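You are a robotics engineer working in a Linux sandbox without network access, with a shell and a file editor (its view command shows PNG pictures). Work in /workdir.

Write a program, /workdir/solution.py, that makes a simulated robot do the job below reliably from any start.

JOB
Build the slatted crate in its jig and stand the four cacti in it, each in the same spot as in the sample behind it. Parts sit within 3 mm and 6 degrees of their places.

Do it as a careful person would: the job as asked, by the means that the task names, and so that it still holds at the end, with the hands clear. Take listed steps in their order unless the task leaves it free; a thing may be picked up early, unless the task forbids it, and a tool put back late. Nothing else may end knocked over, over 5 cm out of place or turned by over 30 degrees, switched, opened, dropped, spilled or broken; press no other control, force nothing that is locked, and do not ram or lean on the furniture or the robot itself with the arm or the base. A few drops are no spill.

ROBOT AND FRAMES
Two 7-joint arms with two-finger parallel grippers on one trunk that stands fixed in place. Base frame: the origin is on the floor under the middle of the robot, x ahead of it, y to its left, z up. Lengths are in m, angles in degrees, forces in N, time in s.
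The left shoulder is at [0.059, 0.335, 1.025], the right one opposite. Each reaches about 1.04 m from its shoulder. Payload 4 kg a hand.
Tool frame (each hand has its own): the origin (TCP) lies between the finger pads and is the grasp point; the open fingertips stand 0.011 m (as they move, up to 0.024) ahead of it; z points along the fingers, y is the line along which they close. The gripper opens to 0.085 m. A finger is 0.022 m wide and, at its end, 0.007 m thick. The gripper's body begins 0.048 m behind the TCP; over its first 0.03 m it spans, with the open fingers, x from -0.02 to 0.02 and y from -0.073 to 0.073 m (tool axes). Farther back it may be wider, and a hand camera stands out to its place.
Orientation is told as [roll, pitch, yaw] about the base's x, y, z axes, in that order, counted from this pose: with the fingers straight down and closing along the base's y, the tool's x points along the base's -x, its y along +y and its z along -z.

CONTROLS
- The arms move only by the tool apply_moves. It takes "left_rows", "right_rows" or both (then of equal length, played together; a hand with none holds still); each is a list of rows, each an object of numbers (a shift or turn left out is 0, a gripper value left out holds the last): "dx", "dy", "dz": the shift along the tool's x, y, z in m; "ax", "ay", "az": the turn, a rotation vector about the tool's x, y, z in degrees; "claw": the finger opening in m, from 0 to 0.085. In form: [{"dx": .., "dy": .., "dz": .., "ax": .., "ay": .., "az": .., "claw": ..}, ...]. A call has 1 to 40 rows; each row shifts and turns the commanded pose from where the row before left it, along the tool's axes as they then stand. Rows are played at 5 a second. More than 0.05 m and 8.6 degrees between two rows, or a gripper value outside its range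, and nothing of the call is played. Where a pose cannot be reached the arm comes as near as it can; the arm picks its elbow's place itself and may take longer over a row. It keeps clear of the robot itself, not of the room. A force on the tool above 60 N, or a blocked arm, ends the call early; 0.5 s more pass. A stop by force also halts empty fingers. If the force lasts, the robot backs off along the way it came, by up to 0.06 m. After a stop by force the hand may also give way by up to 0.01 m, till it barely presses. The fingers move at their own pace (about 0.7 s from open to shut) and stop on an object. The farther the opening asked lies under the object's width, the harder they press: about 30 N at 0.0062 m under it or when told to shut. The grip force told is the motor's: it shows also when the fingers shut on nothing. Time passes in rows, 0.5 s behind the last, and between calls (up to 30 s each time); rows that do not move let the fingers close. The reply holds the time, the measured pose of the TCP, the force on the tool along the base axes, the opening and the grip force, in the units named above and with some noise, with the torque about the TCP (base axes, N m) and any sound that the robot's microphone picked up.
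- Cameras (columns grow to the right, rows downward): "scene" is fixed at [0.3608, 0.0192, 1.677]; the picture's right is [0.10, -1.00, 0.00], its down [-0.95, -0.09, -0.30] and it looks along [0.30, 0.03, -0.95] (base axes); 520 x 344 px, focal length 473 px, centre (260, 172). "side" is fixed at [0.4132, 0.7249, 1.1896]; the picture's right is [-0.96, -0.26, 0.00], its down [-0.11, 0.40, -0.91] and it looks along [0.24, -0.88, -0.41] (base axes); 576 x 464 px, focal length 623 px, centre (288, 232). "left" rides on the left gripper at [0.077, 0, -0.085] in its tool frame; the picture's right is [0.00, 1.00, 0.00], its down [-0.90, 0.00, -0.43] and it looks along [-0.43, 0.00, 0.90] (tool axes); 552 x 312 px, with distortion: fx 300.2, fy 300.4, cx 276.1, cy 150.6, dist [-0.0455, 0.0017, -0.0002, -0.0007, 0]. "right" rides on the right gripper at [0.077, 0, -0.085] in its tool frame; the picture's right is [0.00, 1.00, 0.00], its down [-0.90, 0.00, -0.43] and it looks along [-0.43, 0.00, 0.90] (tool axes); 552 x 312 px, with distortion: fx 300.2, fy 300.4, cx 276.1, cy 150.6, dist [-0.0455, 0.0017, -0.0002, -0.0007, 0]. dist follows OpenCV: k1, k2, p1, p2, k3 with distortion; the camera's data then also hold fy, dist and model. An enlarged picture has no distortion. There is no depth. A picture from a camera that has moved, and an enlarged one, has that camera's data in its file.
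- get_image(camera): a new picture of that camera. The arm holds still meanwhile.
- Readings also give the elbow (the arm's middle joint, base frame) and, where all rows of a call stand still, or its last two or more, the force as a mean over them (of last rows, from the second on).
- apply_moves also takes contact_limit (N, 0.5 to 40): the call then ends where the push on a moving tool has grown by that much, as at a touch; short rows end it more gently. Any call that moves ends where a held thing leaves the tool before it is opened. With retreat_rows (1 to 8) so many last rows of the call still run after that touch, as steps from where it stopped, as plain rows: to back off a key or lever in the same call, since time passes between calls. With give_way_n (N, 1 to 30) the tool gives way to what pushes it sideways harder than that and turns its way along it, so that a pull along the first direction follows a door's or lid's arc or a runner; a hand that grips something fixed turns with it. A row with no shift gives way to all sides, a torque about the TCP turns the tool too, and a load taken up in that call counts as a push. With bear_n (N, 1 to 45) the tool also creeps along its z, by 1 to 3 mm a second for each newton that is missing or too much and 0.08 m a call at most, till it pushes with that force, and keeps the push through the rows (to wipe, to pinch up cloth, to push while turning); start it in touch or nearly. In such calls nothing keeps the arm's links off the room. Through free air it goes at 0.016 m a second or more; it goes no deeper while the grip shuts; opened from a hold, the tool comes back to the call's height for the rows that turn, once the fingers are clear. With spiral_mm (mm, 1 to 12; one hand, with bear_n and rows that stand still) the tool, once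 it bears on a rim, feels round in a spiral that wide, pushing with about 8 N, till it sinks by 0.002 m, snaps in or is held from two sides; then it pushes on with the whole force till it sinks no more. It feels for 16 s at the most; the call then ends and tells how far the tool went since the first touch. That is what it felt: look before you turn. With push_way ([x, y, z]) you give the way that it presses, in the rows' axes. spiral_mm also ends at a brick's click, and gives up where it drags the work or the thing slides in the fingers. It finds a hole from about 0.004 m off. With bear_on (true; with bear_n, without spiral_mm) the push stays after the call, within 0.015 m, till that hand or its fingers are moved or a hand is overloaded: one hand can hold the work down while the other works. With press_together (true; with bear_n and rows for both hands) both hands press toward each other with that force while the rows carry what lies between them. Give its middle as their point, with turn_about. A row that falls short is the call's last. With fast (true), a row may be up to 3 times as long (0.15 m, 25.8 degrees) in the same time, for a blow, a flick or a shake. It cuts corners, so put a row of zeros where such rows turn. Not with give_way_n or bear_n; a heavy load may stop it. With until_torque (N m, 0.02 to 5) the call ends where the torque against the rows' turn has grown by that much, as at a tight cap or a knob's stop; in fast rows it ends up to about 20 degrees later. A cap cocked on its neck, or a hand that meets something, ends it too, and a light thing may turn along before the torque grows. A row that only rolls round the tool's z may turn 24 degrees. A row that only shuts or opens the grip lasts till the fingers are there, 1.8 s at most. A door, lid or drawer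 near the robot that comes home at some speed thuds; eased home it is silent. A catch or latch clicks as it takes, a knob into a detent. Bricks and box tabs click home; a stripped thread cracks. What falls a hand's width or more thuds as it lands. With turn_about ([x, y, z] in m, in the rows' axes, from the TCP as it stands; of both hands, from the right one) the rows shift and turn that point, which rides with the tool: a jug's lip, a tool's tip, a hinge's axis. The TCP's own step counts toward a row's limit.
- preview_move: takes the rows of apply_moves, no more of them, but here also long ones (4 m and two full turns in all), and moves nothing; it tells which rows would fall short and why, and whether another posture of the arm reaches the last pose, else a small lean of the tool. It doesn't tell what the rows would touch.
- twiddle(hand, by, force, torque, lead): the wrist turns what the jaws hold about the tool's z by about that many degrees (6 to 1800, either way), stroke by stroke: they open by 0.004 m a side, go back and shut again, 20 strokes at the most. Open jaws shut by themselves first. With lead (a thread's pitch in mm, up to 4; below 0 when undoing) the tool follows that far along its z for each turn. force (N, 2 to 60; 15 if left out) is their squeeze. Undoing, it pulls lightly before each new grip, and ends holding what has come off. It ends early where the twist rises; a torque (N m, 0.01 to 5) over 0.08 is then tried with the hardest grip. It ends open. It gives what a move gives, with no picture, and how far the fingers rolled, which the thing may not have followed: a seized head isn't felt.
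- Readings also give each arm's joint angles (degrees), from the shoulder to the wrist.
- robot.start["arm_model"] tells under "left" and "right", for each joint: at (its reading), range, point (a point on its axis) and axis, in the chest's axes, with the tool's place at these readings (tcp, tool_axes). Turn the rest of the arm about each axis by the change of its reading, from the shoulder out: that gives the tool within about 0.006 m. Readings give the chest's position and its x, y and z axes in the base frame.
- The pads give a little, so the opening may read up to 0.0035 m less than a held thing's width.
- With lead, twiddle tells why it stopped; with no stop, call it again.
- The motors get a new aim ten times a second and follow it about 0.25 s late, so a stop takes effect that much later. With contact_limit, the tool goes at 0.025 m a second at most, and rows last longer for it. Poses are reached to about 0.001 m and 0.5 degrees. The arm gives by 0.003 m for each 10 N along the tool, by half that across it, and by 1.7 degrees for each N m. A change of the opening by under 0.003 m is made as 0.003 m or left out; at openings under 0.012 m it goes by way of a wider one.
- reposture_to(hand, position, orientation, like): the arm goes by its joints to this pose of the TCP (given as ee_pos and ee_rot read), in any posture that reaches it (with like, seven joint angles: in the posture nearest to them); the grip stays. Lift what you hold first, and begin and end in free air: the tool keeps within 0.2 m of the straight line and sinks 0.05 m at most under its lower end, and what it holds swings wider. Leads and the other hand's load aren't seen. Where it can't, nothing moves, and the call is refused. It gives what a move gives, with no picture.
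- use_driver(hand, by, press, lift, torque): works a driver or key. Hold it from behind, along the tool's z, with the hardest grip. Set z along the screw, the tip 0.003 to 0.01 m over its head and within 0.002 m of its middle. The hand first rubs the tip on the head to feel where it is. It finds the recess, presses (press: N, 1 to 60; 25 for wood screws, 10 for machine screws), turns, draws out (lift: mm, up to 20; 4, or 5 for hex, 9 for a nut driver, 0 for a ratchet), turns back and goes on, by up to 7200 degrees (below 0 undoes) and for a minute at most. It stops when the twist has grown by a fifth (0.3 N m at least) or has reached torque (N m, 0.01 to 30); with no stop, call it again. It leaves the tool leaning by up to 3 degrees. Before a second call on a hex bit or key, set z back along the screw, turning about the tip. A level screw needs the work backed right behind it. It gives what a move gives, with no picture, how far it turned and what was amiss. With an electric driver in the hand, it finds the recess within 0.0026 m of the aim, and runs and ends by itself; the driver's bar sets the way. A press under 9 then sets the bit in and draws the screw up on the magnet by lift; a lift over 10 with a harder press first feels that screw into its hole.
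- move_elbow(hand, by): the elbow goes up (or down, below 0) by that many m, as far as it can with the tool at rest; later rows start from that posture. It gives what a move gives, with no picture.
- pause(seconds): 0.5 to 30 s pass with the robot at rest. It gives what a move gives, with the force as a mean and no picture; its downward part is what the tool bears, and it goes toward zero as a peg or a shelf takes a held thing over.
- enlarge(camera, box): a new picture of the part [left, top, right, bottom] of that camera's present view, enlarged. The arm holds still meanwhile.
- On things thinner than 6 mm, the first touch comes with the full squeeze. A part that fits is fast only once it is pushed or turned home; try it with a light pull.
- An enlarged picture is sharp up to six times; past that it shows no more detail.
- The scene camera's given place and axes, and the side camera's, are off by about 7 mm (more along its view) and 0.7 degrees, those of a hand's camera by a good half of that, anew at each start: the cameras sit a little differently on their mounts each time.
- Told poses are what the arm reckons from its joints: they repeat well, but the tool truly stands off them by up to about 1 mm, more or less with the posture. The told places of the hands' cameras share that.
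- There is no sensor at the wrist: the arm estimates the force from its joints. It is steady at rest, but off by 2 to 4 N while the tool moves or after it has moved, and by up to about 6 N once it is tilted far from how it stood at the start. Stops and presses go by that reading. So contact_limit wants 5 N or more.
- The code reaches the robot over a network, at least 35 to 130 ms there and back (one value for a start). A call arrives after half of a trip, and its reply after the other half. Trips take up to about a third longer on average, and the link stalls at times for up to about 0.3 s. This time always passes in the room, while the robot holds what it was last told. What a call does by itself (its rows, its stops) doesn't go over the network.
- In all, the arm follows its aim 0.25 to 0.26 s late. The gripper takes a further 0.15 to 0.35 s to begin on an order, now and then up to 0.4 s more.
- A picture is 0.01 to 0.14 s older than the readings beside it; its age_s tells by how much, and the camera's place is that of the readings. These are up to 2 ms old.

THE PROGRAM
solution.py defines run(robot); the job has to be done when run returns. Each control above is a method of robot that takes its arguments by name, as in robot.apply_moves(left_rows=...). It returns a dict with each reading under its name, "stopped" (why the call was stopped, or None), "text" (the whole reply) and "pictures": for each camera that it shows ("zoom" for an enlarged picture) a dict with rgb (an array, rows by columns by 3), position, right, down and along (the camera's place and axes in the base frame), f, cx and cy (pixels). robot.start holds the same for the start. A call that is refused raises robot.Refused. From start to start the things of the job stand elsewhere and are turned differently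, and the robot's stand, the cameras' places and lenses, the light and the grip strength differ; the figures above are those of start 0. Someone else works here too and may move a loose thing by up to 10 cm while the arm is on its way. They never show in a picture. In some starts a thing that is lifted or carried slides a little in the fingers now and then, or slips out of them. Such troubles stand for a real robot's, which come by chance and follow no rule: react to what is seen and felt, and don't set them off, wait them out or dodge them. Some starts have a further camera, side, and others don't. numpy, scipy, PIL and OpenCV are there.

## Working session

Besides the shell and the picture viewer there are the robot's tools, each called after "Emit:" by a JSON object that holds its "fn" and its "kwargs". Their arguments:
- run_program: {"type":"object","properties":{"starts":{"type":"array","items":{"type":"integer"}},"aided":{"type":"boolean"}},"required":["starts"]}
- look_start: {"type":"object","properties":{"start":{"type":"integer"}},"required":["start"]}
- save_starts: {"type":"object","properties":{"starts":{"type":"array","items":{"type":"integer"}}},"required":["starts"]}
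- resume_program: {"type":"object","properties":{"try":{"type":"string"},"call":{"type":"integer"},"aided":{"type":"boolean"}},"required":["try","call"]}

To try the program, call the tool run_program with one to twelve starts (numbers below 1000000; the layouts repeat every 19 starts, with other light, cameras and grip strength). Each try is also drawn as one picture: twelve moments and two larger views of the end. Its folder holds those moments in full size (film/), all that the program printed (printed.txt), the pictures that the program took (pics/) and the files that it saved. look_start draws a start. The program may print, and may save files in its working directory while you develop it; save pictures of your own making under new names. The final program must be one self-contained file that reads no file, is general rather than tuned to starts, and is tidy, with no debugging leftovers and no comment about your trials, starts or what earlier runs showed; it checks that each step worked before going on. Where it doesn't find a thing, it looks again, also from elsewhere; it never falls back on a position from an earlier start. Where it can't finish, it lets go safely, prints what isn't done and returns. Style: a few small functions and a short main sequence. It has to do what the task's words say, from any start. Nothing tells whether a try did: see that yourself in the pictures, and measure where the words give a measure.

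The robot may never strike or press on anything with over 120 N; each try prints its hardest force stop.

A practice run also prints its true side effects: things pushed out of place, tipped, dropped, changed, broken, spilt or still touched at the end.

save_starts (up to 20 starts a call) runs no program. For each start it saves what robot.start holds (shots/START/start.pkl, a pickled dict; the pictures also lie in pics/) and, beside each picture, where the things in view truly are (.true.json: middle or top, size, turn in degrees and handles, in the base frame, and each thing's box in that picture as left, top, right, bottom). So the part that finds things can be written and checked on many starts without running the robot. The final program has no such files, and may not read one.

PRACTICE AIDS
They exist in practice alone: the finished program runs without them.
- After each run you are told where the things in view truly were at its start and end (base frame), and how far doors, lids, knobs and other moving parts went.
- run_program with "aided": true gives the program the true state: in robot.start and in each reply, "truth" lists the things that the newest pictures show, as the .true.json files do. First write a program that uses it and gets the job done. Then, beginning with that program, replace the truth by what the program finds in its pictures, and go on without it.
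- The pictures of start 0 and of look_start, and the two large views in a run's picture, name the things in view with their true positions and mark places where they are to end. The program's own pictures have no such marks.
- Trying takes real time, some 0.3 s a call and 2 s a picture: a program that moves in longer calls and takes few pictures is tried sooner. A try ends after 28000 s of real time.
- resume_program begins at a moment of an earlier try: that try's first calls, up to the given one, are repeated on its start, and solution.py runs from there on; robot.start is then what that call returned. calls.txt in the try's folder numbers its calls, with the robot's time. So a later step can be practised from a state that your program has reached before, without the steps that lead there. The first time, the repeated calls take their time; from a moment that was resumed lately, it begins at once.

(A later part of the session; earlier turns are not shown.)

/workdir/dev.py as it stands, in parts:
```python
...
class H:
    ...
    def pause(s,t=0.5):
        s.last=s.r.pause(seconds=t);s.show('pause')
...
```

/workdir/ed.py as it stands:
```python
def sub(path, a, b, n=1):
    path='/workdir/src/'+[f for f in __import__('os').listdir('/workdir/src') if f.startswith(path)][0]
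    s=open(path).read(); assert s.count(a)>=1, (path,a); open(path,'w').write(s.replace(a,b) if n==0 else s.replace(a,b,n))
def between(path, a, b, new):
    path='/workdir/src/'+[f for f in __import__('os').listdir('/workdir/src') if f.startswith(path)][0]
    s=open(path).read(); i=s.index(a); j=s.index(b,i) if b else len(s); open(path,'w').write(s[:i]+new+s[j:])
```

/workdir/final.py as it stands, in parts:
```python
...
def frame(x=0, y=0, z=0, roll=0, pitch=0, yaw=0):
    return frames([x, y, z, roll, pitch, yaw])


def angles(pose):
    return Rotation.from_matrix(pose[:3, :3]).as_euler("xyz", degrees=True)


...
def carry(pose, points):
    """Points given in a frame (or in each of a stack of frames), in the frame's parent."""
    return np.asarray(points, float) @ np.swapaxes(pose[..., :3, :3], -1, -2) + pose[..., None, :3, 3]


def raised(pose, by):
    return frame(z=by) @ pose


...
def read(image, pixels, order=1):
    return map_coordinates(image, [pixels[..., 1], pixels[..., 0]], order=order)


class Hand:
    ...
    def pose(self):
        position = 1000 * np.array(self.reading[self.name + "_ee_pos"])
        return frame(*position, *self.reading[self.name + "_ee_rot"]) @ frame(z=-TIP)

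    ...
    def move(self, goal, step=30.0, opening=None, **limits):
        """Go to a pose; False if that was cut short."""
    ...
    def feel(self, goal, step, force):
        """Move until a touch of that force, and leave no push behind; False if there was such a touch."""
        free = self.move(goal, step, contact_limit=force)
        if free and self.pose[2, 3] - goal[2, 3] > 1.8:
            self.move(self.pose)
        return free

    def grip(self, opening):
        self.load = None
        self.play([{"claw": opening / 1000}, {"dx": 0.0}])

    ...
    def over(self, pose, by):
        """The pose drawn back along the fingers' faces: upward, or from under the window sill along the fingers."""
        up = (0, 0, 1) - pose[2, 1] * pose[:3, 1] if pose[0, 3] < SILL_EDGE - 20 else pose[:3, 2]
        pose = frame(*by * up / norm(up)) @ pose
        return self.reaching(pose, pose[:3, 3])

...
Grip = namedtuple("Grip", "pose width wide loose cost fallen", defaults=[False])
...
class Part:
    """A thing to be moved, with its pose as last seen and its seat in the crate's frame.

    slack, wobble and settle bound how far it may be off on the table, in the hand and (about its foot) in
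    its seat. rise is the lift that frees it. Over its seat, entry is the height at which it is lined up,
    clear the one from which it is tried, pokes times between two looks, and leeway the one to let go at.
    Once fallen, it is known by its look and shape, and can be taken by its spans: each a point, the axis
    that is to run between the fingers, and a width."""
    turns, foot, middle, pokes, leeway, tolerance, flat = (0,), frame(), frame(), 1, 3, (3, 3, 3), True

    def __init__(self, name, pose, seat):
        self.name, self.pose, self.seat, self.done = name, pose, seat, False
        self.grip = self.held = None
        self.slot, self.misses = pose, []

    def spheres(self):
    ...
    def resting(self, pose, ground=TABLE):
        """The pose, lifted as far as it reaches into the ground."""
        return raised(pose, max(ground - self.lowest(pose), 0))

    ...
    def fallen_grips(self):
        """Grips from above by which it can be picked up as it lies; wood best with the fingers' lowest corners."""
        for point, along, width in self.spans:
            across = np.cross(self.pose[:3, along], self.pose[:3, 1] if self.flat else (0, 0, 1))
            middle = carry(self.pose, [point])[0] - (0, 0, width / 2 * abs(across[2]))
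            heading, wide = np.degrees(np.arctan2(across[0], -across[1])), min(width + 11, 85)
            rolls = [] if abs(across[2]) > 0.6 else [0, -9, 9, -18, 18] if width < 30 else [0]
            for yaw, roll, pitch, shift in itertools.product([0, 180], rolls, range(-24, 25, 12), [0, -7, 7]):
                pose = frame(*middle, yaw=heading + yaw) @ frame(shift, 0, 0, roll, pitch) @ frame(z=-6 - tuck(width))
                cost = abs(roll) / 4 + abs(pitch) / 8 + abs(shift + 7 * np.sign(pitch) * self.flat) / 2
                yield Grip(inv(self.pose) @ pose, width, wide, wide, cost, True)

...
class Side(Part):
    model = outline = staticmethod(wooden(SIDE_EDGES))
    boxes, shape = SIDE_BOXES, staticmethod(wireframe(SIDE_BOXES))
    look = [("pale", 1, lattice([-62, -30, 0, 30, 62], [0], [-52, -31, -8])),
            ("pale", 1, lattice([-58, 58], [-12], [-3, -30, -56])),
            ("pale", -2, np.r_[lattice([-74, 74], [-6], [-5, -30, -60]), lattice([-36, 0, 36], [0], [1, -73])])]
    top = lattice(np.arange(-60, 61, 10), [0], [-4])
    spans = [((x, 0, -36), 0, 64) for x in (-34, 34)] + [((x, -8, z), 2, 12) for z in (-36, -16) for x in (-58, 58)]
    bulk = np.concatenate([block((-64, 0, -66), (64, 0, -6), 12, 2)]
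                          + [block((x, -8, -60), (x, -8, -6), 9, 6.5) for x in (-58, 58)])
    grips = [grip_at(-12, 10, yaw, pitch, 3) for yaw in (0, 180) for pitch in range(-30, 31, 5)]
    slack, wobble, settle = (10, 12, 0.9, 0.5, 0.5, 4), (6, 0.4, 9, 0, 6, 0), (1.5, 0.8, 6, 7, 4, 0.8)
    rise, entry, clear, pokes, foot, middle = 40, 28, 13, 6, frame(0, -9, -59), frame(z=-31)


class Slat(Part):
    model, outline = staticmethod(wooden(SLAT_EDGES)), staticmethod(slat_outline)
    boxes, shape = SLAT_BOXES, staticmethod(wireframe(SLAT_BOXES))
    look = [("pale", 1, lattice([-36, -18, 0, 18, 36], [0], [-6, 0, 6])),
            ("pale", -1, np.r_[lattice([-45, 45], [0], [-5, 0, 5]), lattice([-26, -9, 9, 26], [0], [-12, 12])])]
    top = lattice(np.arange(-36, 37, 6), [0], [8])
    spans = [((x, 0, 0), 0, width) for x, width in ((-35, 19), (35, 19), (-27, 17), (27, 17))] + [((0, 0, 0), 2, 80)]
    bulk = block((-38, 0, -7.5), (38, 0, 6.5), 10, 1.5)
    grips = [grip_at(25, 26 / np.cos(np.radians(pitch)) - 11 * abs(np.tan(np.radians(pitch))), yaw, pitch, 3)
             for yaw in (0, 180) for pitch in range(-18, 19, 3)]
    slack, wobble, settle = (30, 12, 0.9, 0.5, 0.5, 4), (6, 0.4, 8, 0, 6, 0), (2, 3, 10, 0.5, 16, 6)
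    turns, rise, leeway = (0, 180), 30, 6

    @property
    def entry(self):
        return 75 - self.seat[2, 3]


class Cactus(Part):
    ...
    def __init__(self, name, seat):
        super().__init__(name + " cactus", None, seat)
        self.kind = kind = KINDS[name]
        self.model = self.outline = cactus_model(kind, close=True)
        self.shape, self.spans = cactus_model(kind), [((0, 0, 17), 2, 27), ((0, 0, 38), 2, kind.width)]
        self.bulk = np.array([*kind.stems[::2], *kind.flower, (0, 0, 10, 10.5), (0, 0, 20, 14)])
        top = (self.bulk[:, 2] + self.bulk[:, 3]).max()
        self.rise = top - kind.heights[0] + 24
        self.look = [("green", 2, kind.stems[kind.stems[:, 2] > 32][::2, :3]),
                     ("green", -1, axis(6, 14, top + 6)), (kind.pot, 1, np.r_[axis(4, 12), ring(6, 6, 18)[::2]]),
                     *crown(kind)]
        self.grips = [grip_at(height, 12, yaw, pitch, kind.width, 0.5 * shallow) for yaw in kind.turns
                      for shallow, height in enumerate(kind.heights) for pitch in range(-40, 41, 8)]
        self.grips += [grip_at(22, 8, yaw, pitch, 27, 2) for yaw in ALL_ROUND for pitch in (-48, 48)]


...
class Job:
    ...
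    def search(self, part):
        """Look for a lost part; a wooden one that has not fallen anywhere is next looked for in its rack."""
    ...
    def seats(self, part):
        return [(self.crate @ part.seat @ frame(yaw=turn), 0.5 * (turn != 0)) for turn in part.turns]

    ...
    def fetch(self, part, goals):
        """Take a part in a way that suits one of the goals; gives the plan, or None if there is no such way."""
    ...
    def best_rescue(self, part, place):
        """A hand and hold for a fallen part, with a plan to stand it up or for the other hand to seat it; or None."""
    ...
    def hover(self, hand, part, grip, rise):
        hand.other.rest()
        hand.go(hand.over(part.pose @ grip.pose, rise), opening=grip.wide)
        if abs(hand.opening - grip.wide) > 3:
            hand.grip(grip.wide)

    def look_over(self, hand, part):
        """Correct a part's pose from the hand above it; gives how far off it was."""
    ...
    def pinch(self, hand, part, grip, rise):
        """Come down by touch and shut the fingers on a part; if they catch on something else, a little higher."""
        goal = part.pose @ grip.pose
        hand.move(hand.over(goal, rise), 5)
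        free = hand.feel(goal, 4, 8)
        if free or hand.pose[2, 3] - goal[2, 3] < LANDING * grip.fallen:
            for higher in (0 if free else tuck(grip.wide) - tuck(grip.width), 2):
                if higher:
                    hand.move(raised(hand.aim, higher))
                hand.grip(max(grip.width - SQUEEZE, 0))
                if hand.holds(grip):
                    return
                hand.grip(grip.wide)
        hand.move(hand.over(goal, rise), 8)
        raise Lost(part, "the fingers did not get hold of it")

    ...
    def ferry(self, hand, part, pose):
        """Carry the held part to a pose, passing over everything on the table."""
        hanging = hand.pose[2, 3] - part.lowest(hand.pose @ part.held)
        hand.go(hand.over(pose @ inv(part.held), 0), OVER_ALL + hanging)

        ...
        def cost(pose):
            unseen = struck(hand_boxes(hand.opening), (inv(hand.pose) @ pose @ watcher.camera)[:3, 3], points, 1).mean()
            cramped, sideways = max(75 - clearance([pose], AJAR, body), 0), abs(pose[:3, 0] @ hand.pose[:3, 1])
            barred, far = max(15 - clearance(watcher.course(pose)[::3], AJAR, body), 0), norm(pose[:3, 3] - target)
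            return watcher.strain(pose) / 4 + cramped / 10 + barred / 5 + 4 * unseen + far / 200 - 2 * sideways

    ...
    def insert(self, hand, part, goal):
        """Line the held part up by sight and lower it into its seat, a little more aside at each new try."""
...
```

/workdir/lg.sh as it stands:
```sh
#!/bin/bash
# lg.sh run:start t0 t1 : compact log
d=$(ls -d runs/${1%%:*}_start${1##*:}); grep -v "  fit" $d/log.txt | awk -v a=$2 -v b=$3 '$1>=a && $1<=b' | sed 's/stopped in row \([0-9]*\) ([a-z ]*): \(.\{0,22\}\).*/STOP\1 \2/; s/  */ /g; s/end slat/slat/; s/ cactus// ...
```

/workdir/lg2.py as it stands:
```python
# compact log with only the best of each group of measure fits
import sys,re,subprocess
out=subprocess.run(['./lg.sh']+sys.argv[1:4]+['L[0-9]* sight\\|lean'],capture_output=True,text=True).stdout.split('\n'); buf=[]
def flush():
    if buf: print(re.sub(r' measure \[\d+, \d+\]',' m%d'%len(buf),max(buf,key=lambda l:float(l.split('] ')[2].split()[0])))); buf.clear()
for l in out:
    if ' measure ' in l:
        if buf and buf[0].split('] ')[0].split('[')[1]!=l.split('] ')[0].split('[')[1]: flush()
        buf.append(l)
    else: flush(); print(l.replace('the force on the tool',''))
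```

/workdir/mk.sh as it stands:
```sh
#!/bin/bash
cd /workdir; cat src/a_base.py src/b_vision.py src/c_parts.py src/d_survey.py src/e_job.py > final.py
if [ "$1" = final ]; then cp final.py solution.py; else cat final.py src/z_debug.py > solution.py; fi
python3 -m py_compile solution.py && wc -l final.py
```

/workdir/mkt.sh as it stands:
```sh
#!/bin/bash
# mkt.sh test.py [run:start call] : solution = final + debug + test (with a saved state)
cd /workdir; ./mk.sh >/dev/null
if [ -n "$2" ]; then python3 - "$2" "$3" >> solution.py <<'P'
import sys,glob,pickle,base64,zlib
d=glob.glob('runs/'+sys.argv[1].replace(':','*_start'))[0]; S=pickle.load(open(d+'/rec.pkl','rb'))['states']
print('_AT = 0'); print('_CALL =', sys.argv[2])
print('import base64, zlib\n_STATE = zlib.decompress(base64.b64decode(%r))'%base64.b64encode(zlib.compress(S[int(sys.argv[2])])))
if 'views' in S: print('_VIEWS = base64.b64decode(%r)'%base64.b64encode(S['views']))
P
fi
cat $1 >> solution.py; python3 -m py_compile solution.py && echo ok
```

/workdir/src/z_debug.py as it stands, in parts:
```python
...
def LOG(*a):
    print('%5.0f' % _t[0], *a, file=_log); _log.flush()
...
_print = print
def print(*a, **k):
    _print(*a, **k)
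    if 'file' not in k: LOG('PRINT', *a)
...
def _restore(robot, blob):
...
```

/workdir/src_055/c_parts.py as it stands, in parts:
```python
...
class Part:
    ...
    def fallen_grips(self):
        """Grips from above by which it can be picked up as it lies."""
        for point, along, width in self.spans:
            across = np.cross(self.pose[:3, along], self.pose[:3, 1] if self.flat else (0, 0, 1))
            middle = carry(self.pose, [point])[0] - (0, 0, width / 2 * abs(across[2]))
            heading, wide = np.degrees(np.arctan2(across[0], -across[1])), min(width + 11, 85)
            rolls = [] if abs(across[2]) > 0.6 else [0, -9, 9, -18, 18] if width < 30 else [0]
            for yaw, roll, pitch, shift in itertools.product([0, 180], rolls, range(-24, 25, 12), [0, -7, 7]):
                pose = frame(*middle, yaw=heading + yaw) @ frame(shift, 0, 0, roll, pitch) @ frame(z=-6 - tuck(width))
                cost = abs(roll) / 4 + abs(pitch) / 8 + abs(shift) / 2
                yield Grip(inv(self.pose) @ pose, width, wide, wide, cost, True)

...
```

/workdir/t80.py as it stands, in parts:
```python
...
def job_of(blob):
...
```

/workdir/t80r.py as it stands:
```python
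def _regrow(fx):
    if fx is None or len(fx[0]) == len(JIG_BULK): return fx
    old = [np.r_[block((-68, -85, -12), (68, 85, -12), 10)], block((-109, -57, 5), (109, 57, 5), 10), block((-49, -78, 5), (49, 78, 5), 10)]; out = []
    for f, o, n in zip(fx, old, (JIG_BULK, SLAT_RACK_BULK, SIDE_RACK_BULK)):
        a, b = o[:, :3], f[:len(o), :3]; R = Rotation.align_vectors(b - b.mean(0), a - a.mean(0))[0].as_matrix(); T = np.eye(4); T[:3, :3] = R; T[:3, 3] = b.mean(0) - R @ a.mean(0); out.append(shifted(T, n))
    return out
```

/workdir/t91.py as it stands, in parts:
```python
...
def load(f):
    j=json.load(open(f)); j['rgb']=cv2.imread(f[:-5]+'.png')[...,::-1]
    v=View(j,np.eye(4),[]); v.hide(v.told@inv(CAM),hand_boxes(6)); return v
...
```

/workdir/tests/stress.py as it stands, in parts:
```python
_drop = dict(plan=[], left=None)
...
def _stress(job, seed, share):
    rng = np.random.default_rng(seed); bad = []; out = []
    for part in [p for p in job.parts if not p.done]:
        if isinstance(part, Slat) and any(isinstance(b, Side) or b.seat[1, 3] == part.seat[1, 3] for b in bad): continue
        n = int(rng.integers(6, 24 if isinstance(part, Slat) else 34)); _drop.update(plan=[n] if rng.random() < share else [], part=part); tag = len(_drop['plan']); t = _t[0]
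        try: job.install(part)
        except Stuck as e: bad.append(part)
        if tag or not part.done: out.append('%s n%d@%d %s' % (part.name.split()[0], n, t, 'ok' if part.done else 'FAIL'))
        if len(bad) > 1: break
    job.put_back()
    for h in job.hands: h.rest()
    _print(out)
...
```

```bash
cd /workdir && python3 lg2.py 060:59 1170 1620 | sed 's/the held thing left th/LEFT/' | cut -c1-170 | head -54
```

```text
 1185 state 741 slat
 1185 rescue right w 17 [670.8 -189.7 728.8 0 0 -162.6] meet [646.2 -122. 922.1 -44.6 -0.5 169.2] [617.5 -119.3 927.8 43.4 11.6 178.3] 1.9s
 1201 L0 look_ov [748] slat d [2.8 0.6 0 0 0 0 ] 0.97 [647.8 -197.2 734.6 86.9 1.6 -162.7] true [646. -199. 731.] top 733 yaw -72.0 tilt 90
 1201 L1 look_ov [748] slat d [-0.6 -0.2 -0.9 -0.7 0.6 0 ] 0.97 [647.2 -197.3 733.6 87.4 0.9 -162.7] true [646. -199. 731.] top 733 yaw -72.0 tilt 90
 1205 #750 r 8 [673.4 -189.6 753.3] F [-1.9, 1.1, 3.6] w 28.0 g 0.1 
 1207 #751 r [673.5 -188.3 753.7] F [-0.9, 2.6, 3.1] w 19.3 g 28.1 
 1212 #754 r [671.8 -189.2 848.1] F [0.7, 0.7, -1.7] w 9.5 g 0.0 STOP5 LEFT
 1213 PRINT slat: it slipped out of the fingers
 1231 state 769 slat
 1231 rescue right w 17 [673. -189.3 727.6 0 0 -162.7] meet [646.3 -121.8 921.9 -44.8 -0.5 169.2] [617.5 -119.3 927.8 43.7 11. 178.9] 1.7s
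 1246 L10 look_ov [776] slat d [-2.6 -4.3 0 0 0 0.4] 0.95 [644.7 -201.6 733.6 87.4 0.9 -162.3] true [643. -203. 731.] top 733 yaw -163.0 tilt 90
 1246 L11 look_ov [776] slat d [-0.6 -0.1 -0.9 -0.4 0.5 0 ] 0.94 [644.1 -201.8 732.8 87.7 0.2 -162.3] true [643. -203. 731.] top 733 yaw -163.0 tilt 90
 1246 rescue right w 17 [669.8 -193.6 726.5 0 0 -162.3] meet [646.3 -121.6 921.7 -44.8 -0.5 169.2] [617.5 -119.3 927.8 43.8 10.6 179.4] 1.6s
 1250 L12 look_ov [779] slat d [0.2 0 0 0 0 -0.2] 0.94 [644.3 -201.8 732.8 87.7 0.2 -162.5] true [643. -203. 731.] top 733 yaw -163.0 tilt 90
 1250 L13 look_ov [779] slat d [-0.4 0 -0.6 -0.6 0.1 0 ] 0.95 [643.9 -201.8 732.3 88.2 0 -162.5] true [643. -203. 731.] top 733 yaw -163.0 tilt 90
 1254 #781 r 8 [669.7 -193.1 753.3] F [-3.2, 0.7, 6.4] w 28.0 g 0.7 
 1257 #783 r [669.1 -193. 753.8] F [-0.1, 1.9, 0.7] w 19.3 g 26.9 
 1270 #790 l [455. 352.9 1043.4] F [-1.3, 0.6, -1.1] w 25.2 g 0.8 STOP1 LEFT
 1273 PRINT slat: it slipped out of the fingers
 1292 state 807 slat
 1292 rescue right w 17 [669.7 -193.7 725.9 0 0 -162.5] meet [646.3 -121.5 921.7 -45. -0.6 169.3] [617.5 -119.3 927.8 44.1 10.3 179.7] 1.6s
 1307 L22 look_ov [814] slat d [7.3 -13.6 0 0 0 2.4] 0.18 [651.2 -215.4 732.3 88.2 0 -160.1] true [626. -100. 731.] top 733 yaw 32.0 tilt 90
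 1307 L23 look_ov [814] slat d [-0.3 -0.4 0.4 -0.2 0.2 0 ] 0.17 [650.9 -215.8 732.7 88.3 -0.3 -160.2] true [626. -100. 731.] top 733 yaw 32.0 tilt 90
 1307 PRINT slat: it is not where it was seen
 1334 leads X0 [('d slat', [0.626, -0.1, 0.731], 90)]
 1358 fallen fallen X1 slat [626.6 -98. 733.4] mid [625.3 -98.4 735.1] tilt 91 true [626. -100. 731.] tilt 90 0.95
 1383 state 865 slat
 1383 rescue right w 80 [625.3 -98.4 717.1 0 0 -83.8] meet [624.8 -106.6 916.1 -24.6 -40.7 115.5] [617.5 -119.3 927.8 -45.7 -9.4 0.6] 2.8s
 1398 L32 look_ov [872] slat d [0.6 2.6 0 0 0 2.1] 0.74 [625.8 -95.8 735.1 -91. 1.1 -171.7] true [626. -100. 731.] top 733 yaw 32.0 tilt 90
 1398 L33 look_ov [872] slat d [-0.3 -0.7 -1.3 2.1 -0.3 -0.3] 0.75 [625.5 -96.5 733.9 -93.1 1.6 -172. ] true [626. -100. 731.] top 733 yaw 32.0 tilt 90
 1402 #874 r 8 [625.3 -95.8 740.9] F [1.1, 2.5, 1.9] w 85.1 g 1.0 
 1404 #875 r [625.2 -95.2 743.4] F [-0.1, 1.4, 7.3] w 80.4 g 33.7 
 1434 #886 l 8 [615. -101.8 945. ] F [0.7, -3.7, 0.6] w 24.9 g 0.0 
 1436 #887 l [614.8 -101.4 944.1] F [1.1, -1.9, 1.2] w 3.1 g 29.7 
 1438 #888 r [622.1 -126.7 933.9] F [3.6, 1.4, 0.9] w 85.1 g 0.1 
 1475 L36 m3 slat d [-1.5 0 1.6 0 1.5 0 ] 0.65 [678.3 -47.3 824.7 0.1 1.9 -179.5] true [679. -47. 776.] top 786 yaw -90.0 tilt 0
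 1478 #904 l 7 [677.3 -47.7 831.5] F [-0.1, -1.6, 0.7] w 2.8 g 29.6 
 1483 L41 m3 slat d [-0.2 0.1 0.1 0 0 0 ] 0.65 [677.3 -47.3 822.8 -0.1 -0.2 -180. ] true [678. -47. 823.] top 832 yaw 89.0 tilt 180
 1486 #910 l 7 [677.4 -48.3 821.6] F [0.1, -1.4, -0.2] w 2.8 g 29.9 
 1488 #911 l 7 [678.4 -48.5 817.8] F [-0.7, -1.3, 4.9] w 2.8 g 29.0 
 1490 #913 l [678.2 -48.9 817.4] F [-0.7, -0.8, -1.7] w 12.9 g 0.0 
 1494 L46 judge [916, 918] slat d [0.3 0.6 -0.6 0 0.8 0 ] 0.84 [677.2 -47.9 794.7 0 0.9 180. ] true [679. -48. 796.] top 805 yaw 90.0 tilt 180
 1494 plan side 2.5 right [0 30. -90.] [0 30. -90.] 3 [728.1 10.7 806.8] 0.1s
 1518 #927 r 8 [729.6 4.6 806.4] F [2.1, -0.3, -0.1] w 23.5 g 0.1 
 1519 #928 r [729.4 4.7 806.7] F [1.0, -0.4, 0.3] w 3.1 g 30.4 
 1522 #930 r 7 [728.2 4.6 806.5] F [2.1, 0.0, 4.8] w 3.1 g 30.2 
 1526 #933 r [729.2 4.7 805.6] F [2.0, -1.2, -1.0] w 12.9 g 0.0 
 1551 state 951 slat
 1551 plan slat 0.0 left [0 6. 180.5] [0 6. 180.] 3 [677.5 68.7 795.3] 0.0s
 1565 L56 look_ov [958] slat d [0.7 -2.4 0.4 0 0.1 -0.9] 0.99 [741.1 230.6 744.9 0 0.1 -0.4] true [740. 231. 744.] top 754 yaw -90.0 tilt 0
 1568 #960 l 8 [740.7 230.9 768.5] F [-0.3, 0.4, -0.3] w 14.0 g 0.1 
 1570 #961 l [740.6 230.6 768.7] F [-0.5, -0.5, -1.3] w 2.8 g 29.7 
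 1592 L59 m3 slat d [0.3 0.2 0.2 0 -0.8 0 ] 0.82 [675.7 69.5 823.1 0.1 0.9 -0.4] true [677. 70. 823.] top 832 yaw -90.0 tilt 0
 1596 #975 l 7 [678.6 68.9 831.8] F [0.4, -1.1, 0.5] w 2.8 g 30.1 
```

```bash
cd /workdir && grep "state" runs/055_start56/log.txt | head -5; ./lg.sh 055:56 0 400 | grep "fit \[" | tail -8 | cut -c1-150; cat > tests/flat2.py <<'E'

def _run(robot):
    first = robot.start
    job = _restore(robot, _STATE)
    for h in job.hands:
        h.reading = first; h.aim = h.pose
    part = [p for p in job.parts if not p.done][0]; res = {v: [] for v in VARIANTS}
    plan = job.fetch(part, job.seats(part)); hand = plan.hand
    spot = frame(*SPOT, 748, yaw=90); job.ferry(hand, part, raised(spot, 30))
    hand.move(frame(*SPOT, 748, 0, 35, 0) @ frame(yaw=90) @ inv(part.held), 8); hand.grip(20); hand.move(raised(hand.aim, 60), 8)
    part.pose = None; job.search(part); hand = job.hands[1]
    for rep in range(REPS):
        for v in VARIANTS:
            x, pitch, squeeze = v; width = 19 if x > 22 else 15
            def hold():
                across = np.cross(part.pose[:3, 0], part.pose[:3, 1]); heading = np.degrees(np.arctan2(across[0], -across[1]))
                s = max((-1, 1), key=lambda s: carry(part.pose, [(s * 30, 0, 0)])[0, 1]); mid = carry(part.pose, [(s * x, 0, 0)])[0]; mid[2] = 731.5
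                yaw = heading if abs((heading + 90 + 180) % 360 - 180) < 90 else heading + 180
                return Grip(inv(part.pose) @ frame(*mid, yaw=yaw) @ frame(0, 0, 0, 0, pitch) @ frame(z=-6), width, width + 11, width + 11, 0, True)
            try: g = hold(); job.hover(hand, part, g, 40); job.look_over(hand, part)
            except Lost:
                job.search(part); g = hold(); job.hover(hand, part, g, 40); job.look_over(hand, part)
            g = hold(); goal = part.pose @ g.pose
            hand.move(hand.over(goal, 12), 8); hand.feel(goal, 4, 8)
            hand.grip(width - squeeze); w = hand.opening; low = hand.pose; t0 = _t[0]; out = '%.1f' % w
            hand.load, part.grip = part, g._replace(width=width - squeeze + 8)
            try:
                hand.move(raised(low, 10), 2.5); hand.move(raised(low, 25), 5)
                for k in range(4):
                    hand.move(frame(0, -30, 25) @ low, 15); hand.move(frame(0, 0, 50) @ low, 30); hand.move(frame(0, 0, 25) @ low @ frame(roll=10), 30); hand.move(raised(low, 25), 30)
                    hand.reading = robot.pause(seconds=3)
                hand.move(raised(low, 0.5), 4); out += 'ok'
            except Stuck: out += '!%d' % (_t[0] - t0)
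            res[v].append(out); LOG('TRY', v, out); hand.grip(width + 11); hand.move(raised(hand.aim, 40), 8)
    for v in res: _print(v, *res[v])
REPS = 5
VARIANTS = [(35, 0, 8), (27, 0, 10), (19, -12, 8), (19, 0, 8), (35, 0, 4)]
SPOT = (540, -160)
E
```

```text
  229 state 177 side
  334 state 243 side
  398 state 288 end slat
  482 state 336 end slat
  563 state 384 end slat
```

```bash
cd /workdir && grep -h " fit " runs/055_start56/log.txt | tail -6 | cut -c1-150; grep -c "PRINT" runs/055_start5[68]/log.txt runs/055_start6[0-2]/log.txt; grep -h "calibrate\|plan.*cactus" runs/055_start56/log.txt | cut -c1-150; python3 - <<'E'
import pickle
for s in (56,58,60,61,62):
    R=pickle.load(open(f'/workdir/runs/055_start{s}/rec.pkl','rb')); T=R['fits'][-1]['truth']
    import sys; sys.path.insert(0,'/workdir')
    k=sorted(k for k in R['states'] if k!='views'); st=pickle.loads(R['states'][k[2]])
    print(s,k[2],st['crate'][:2,3].round(),[(p[1][:3],p[2][:2,3].round().tolist()) for p in st['parts'] if p[0]=='Cactus'])
E
```

```text
  150   fit [105, 107] [901.7  75.3] column [899.5  74.6  -2. ] 0.51
  150   fit [105, 107] [866.9  71.9] cluster [865.   71.5 -81.5] 0.59
  185   fit [135, 137] [534.  66.] cluster [ 536.3   65.9 -165.2] 0.85
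  196   fit [145, 147] [588.  -6.] barrel [592.5  -2.2  -0.2] 0.70
  209   fit [155, 157] [ 570. -237.] saguaro [ 564.6 -233.7   79.6] 0.77
  219   fit [165, 167] [ 681. -159.] column [ 679.4 -159.     8.8] 0.72
runs/055_start56/log.txt:0
runs/055_start58/log.txt:0
runs/055_start60/log.txt:0
runs/055_start61/log.txt:0
runs/055_start62/log.txt:0
   45 calibrate [678.1   9.7 747.8  -0.   -0.   -0.1]
   77 calibrate [679.1  11.2 747.9   0.   -0.    0. ]
  888 plan barrel cactus 3.7 left [-0.  -0.  -0.2] [  0.   -0.  -10.3] 25 [661.1  33.5 738.8] 5.0s
  952 plan column cactus 0.4 right [   0.     8.  -156.2] [  -0.     8.  -172.5] 14.5 [696.1 -12.5 738.8] 5.1s
 1022 plan cluster cactus 1.7 left [ -0.    8.  191.8] [ -0.    8.  180.1] 19 [661.1 -12.5 738.8] 1.8s
 1090 plan saguaro cactus 2.0 right [   0.    16.  -109.4] [  -0.   16. -189.] 12.5 [696.1  33.5 738.8] 1.3s
56 288 [679.  10.] [('bar', [592.0, -2.0]), ('col', [679.0, -159.0]), ('clu', [536.0, 66.0]), ('sag', [565.0, -234.0])]
58 275 [678. -90.] [('bar', [543.0, -145.0]), ('col', [525.0, -24.0]), ('clu', [539.0, -93.0]), ('sag', [891.0, -321.0])]
60 336 [678.  60.] [('bar', [529.0, -147.0]), ('col', [521.0, 162.0]), ('clu', [644.0, -49.0]), ('sag', [528.0, 32.0])]
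61 263 [678. -40.] [('bar', [639.0, -250.0]), ('col', [915.0, -161.0]), ('clu', [558.0, -260.0]), ('sag', [588.0, -168.0])]
62 298 [678.  59.] [('bar', [599.0, -38.0]), ('col', [612.0, 173.0]), ('clu', [542.0, -223.0]), ('sag', [537.0, -163.0])]
```

```bash
cd /workdir && sed -i 's/^SPOT = .*/SPOT = (550, -115)/' tests/flat2.py && ./mkt.sh tests/flat2.py 055:56 288
```

```text
ok
```

Emit:
{"fn": "resume_program", "kwargs": {"try": "055_start56", "call": 288, "aided": true}}

```text
start 56: the program ran to its end; ended at 1860 s after 912 calls; force stops 1, the hardest at 60 N; side effects: none; picture: runs/061_start56/film.png
truly, at the start (base frame, m): slatted crate side middle [0.727, -0.185, 0.769], turned -90.0 degrees; slatted crate side middle [0.775, -0.185, 0.769], turned -90.0 degrees; eared end slat middle [0.626, 0.231, 0.744], turned -90.0 degrees; eared end slat middle [0.626, 0.195, 0.744], turned -90.0 degrees; eared end slat middle [0.626, 0.159, 0.744], turned -90.0 degrees; eared end slat middle [0.74, 0.231, 0.744], turned -90.0 degrees; eared end slat middle [0.74, 0.195, 0.744], turned -90.0 degrees; eared end slat middle [0.74, 0.159, 0.744], turned -90.0 degrees; big potted barrel cactus middle [0.592, -0.002, 0.76], turned 48.0 degrees; big potted cluster cactus middle [0.536, 0.066, 0.77], turned -166.0 degrees; big potted saguaro cactus middle [0.564, -0.233, 0.777], turned 81.0 degrees; big potted column cactus middle [0.679, -0.159, 0.772], turned 120.0 degrees; crate floor middle [0.678, 0.01, 0.742], turned -90.0 degrees; dresser shelf middle [0.601, 0.385, 0.748], turned -90.0 degrees; dresser cornice middle [0.537, 0.4, 0.739], turned -90.0 degrees; dresser shelf middle [0.659, 0.385, 0.748], turned -90.0 degrees
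truly, at the end (base frame, m): slatted crate side middle [0.634, 0.01, 0.773], turned 90.0 degrees; slatted crate side middle [0.723, 0.011, 0.774], turned -90.0 degrees; eared end slat middle [0.626, 0.231, 0.744], turned -90.0 degrees; eared end slat middle [0.626, 0.195, 0.744], turned -90.0 degrees; eared end slat middle [0.503, -0.074, 0.731], turned -13.0 degrees; eared end slat middle [0.74, 0.231, 0.744], turned -90.0 degrees; eared end slat middle [0.74, 0.195, 0.744], turned -90.0 degrees; eared end slat middle [0.74, 0.159, 0.744], turned -90.0 degrees; big potted barrel cactus middle [0.592, -0.002, 0.76], turned 48.0 degrees; big potted cluster cactus middle [0.536, 0.066, 0.77], turned -166.0 degrees; big potted saguaro cactus middle [0.564, -0.233, 0.777], turned 81.0 degrees; big potted column cactus middle [0.679, -0.159, 0.772], turned 120.0 degrees; crate floor middle [0.678, 0.011, 0.742], turned -90.0 degrees; dresser cornice middle [0.537, 0.4, 0.739], turned -90.0 degrees; dresser shelf middle [0.601, 0.385, 0.748], turned -90.0 degrees; dresser shelf middle [0.659, 0.385, 0.748], turned -90.0 degrees
(35, 0, 8) 11.2!1 18.7ok 19.2!5 18.7!21 18.7!22
(27, 0, 10) 19.2ok 19.2ok 19.2ok 18.7ok 16.8ok
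(19, -12, 8) 14.7ok 15.2ok 14.7ok 15.2ok 15.2ok
(19, 0, 8) 15.2ok 15.2ok 15.2ok 14.7ok 15.2ok
(35, 0, 4) 19.2ok 19.2ok 18.7ok 19.2ok 19.2ok
```

```bash
cd /workdir && grep -n "60 N\|above\|force on the tool [a-z]* [a-z0-9]* *N" runs/061_start56/log.txt | cut -c1-260 | head -5; grep -n "stopped" runs/061_start56/log.txt | grep -v "held thing\|changed by" | cut -c1-260 | head; python3 - <<'E'
from ed import *
sub('c',"spans = [((x, 0, 0), 0, width) for x, width in ((-35, 19), (35, 19), (-27, 17), (27, 17))] + [((0, 0, 0), 2, 80)]",
 "spans = [((-20, 0, 0), 0, 15, 0), ((20, 0, 0), 0, 15, 0), ((-28, 0, 0), 0, 22, 4), ((28, 0, 0), 0, 22, 4),\n             ((0, 0, 0), 2, 80, 4)]")
sub('c',"spans = [((x, 0, -36), 0, 64) for x in (-34, 34)] + [((x, -8, z), 2, 12) for z in (-36, -16) for x in (-58, 58)]",
 "spans = [((x, 0, -36), 0, 64, 0) for x in (-34, 34)] + [\n        ((x, -8, z), 2, 12, 0) for z in (-36, -16) for x in (-58, 58)]")
sub('c',"[((0, 0, 17), 2, 27), ((0, 0, 38), 2, kind.width)]","[((0, 0, 17), 2, 27, 0), ((0, 0, 38), 2, kind.width, 0)]")
sub('c',"for point, along, width in self.spans:","for point, along, width, risk in self.spans:")
sub('c',"cost = abs(roll) / 4 + abs(pitch) / 8 + abs(shift + 7 * np.sign(pitch) * self.flat) / 2","cost = risk + abs(roll) / 4 + abs(pitch) / 8 + abs(shift) / 2")
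sub('c','''"""Grips from above by which it can be picked up as it lies; wood best with the fingers' lowest corners."""''','''"""Grips from above by which it can be picked up as it lies."""''')
sub('c','''that is to run between the fingers, and a width."""''','''that is to run between the fingers, a width and a cost."""''')
E
./mk.sh; awk 'length>120' final.py; cat > t95.py <<'E'
from t80 import *
exec(open("t80r.py").read())
r=Run('055:59'); X=pickle.load(open(r.d+'/rec.pkl','rb'))['extra']
for level in (0,1,2,3,4,5):
  for where in (None,(540,-160,0),(560,150,60)):
    job=job_of(X[2]['state']); job.fixtures=_regrow(job.fixtures); e=X[3]
    slats=[p for p in job.parts if isinstance(p,Slat)]
    for p in slats[level:]: p.done=False; p.pose=None
    part=slats[level]; part.pose=part.resting(e['pose']) if where is None else frame(where[0],where[1],732,90,0,where[2])
    place=carry(job.crate,[(-60,-130,180)])[0]; t=time.time(); R=job.best_rescue(part,place)
    print(level,where,R and (R[0].name,R[1].width,np.round(R[1].pose[0,3]),np.round(angles(part.pose@R[1].pose)),'taker',np.round(six(R[2].grip.pose)),'%.1f'%R[2].cost),'%.0fs'%(time.time()-t))
E
python3 t95.py
```

```text
11:  514   #352 apply r 8 [528.1 -61.9 754. ] F [0.5, -2.2, 1.8] w 30.0 g 0.1 stopped in row 4 (right hand): the force on the tool passed its limit at 60 N (the readings are from after the stop); the commanded pose is now the measured one stops so far: 1, the 
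12:  516   #353 apply r  [527.3 -60.7 754.6] F [-0.6, 0.1, 2.2] w 11.2 g 0.4  stops so far: 1, the hardest at 60 N 
14:  519   #355 apply r  [525.4 -60.2 764.7] F [0.2, -1.5, -1.0] w 29.5 g 0.1  stops so far: 1, the hardest at 60 N 
20:  586   #403 apply r 8 [548.6 -70.3 753.8] F [-1.1, -1.6, 6.8] w 30.0 g 0.8  stops so far: 1, the hardest at 60 N 
21:  588   #405 apply r  [548.8 -69.9 754.6] F [0.6, -0.6, 1.7] w 19.2 g 25.3  stops so far: 1, the hardest at 60 N 
11:  514   #352 apply r 8 [528.1 -61.9 754. ] F [0.5, -2.2, 1.8] w 30.0 g 0.1 stopped in row 4 (right hand): the force on the tool passed its limit at 60 N (the readings are from after the stop); the commanded pose is now the measured one stops so far: 1, the 
1648 final.py
0 None ('right', 15, np.float64(-19.0), array([   0.,  -12., -163.]), 'taker', array([4., 0., 1., 0., 9., 0.]), '18.3') 3s
0 (540, -160, 0) ('left', 15, np.float64(-19.0), array([  0.,  12., 180.]), 'taker', array([  4.,   0.,   1.,   0.,  -9., 180.]), '19.8') 7s
0 (560, 150, 60) ('left', 15, np.float64(-19.0), array([   0.,   12., -120.]), 'taker', array([  4.,   0.,   1.,   0.,  -9., 180.]), '19.4') 5s
1 None ('right', 15, np.float64(-19.0), array([   0.,  -12., -163.]), 'taker', array([5., 0., 0., 0., 6., 0.]), '17.5') 3s
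1 (540, -160, 0) ('left', 15, np.float64(-19.0), array([  0.,  12., 180.]), 'taker', array([  4.,   0.,   1.,   0.,  -9., 180.]), '20.6') 7s
1 (560, 150, 60) ('left', 15, np.float64(-19.0), array([   0.,   12., -120.]), 'taker', array([  4.,   0.,   1.,   0.,  -9., 180.]), '20.3') 5s
2 None ('right', 15, np.float64(-19.0), array([   0.,  -12., -163.]), 'taker', array([4., 0., 1., 0., 9., 0.]), '18.3') 3s
2 (540, -160, 0) ('left', 15, np.float64(-19.0), array([  0.,  12., 180.]), 'taker', array([  4.,   0.,   1.,   0.,  -9., 180.]), '19.8') 7s
2 (560, 150, 60) ('left', 15, np.float64(-19.0), array([   0.,   12., -120.]), 'taker', array([  4.,   0.,   1.,   0.,  -9., 180.]), '19.4') 5s
3 None ('right', 15, np.float64(-19.0), array([   0.,  -12., -163.]), 'taker', array([5., 0., 0., 0., 6., 0.]), '17.5') 3s
3 (540, -160, 0) ('left', 15, np.float64(-19.0), array([  0.,  12., 180.]), 'taker', array([  3.,   0.,   1.,   0., -12., 180.]), '20.6') 7s
3 (560, 150, 60) ('left', 15, np.float64(-19.0), array([   0.,   12., -120.]), 'taker', array([  3.,   0.,   1.,   0., -12., 180.]), '20.1') 5s
4 None ('right', 15, np.float64(-19.0), array([   0.,  -12., -163.]), 'taker', array([4., 0., 1., 0., 9., 0.]), '18.3') 3s
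4 (540, -160, 0) ('left', 15, np.float64(-19.0), array([  0.,  12., 180.]), 'taker', array([  4.,   0.,   1.,   0.,  -9., 180.]), '19.8') 7s
4 (560, 150, 60) ('left', 15, np.float64(-19.0), array([   0.,   12., -120.]), 'taker', array([  4.,   0.,   1.,   0.,  -9., 180.]), '19.4') 5s
5 None ('right', 15, np.float64(-19.0), array([   0.,  -12., -163.]), 'taker', array([5., 0., 0., 0., 6., 0.]), '17.5') 2s
5 (540, -160, 0) ('left', 15, np.float64(-19.0), array([  0.,  12., 180.]), 'taker', array([  3.,   0.,   1.,   0., -12., 180.]), '20.6') 7s
5 (560, 150, 60) ('left', 15, np.float64(-19.0), array([   0.,   12., -120.]), 'taker', array([  3.,   0.,   1.,   0., -12., 180.]), '20.1') 5s
```

```bash
cd /workdir && python3 - <<'E'
from ed import *
sub('e',"free = hand.feel(goal, 4, 8)","free = hand.feel(goal, 2 if grip.fallen else 4, 8)")
s=open('tests/stress.py').read()
s=s.replace("n = int(rng.integers(6, 24 if isinstance(part, Slat) else 34)); _drop.update(plan=[n] if rng.random() < share else [], part=part)","if isinstance(part, Cactus): break\n        n = int(rng.integers(19, 27)); _drop.update(plan=[n] if rng.random() < share and isinstance(part, Slat) else [], part=part)")
open('tests/stress2.py','w').write(s)
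E
./mkt.sh tests/stress2.py
```

```text
ok
```

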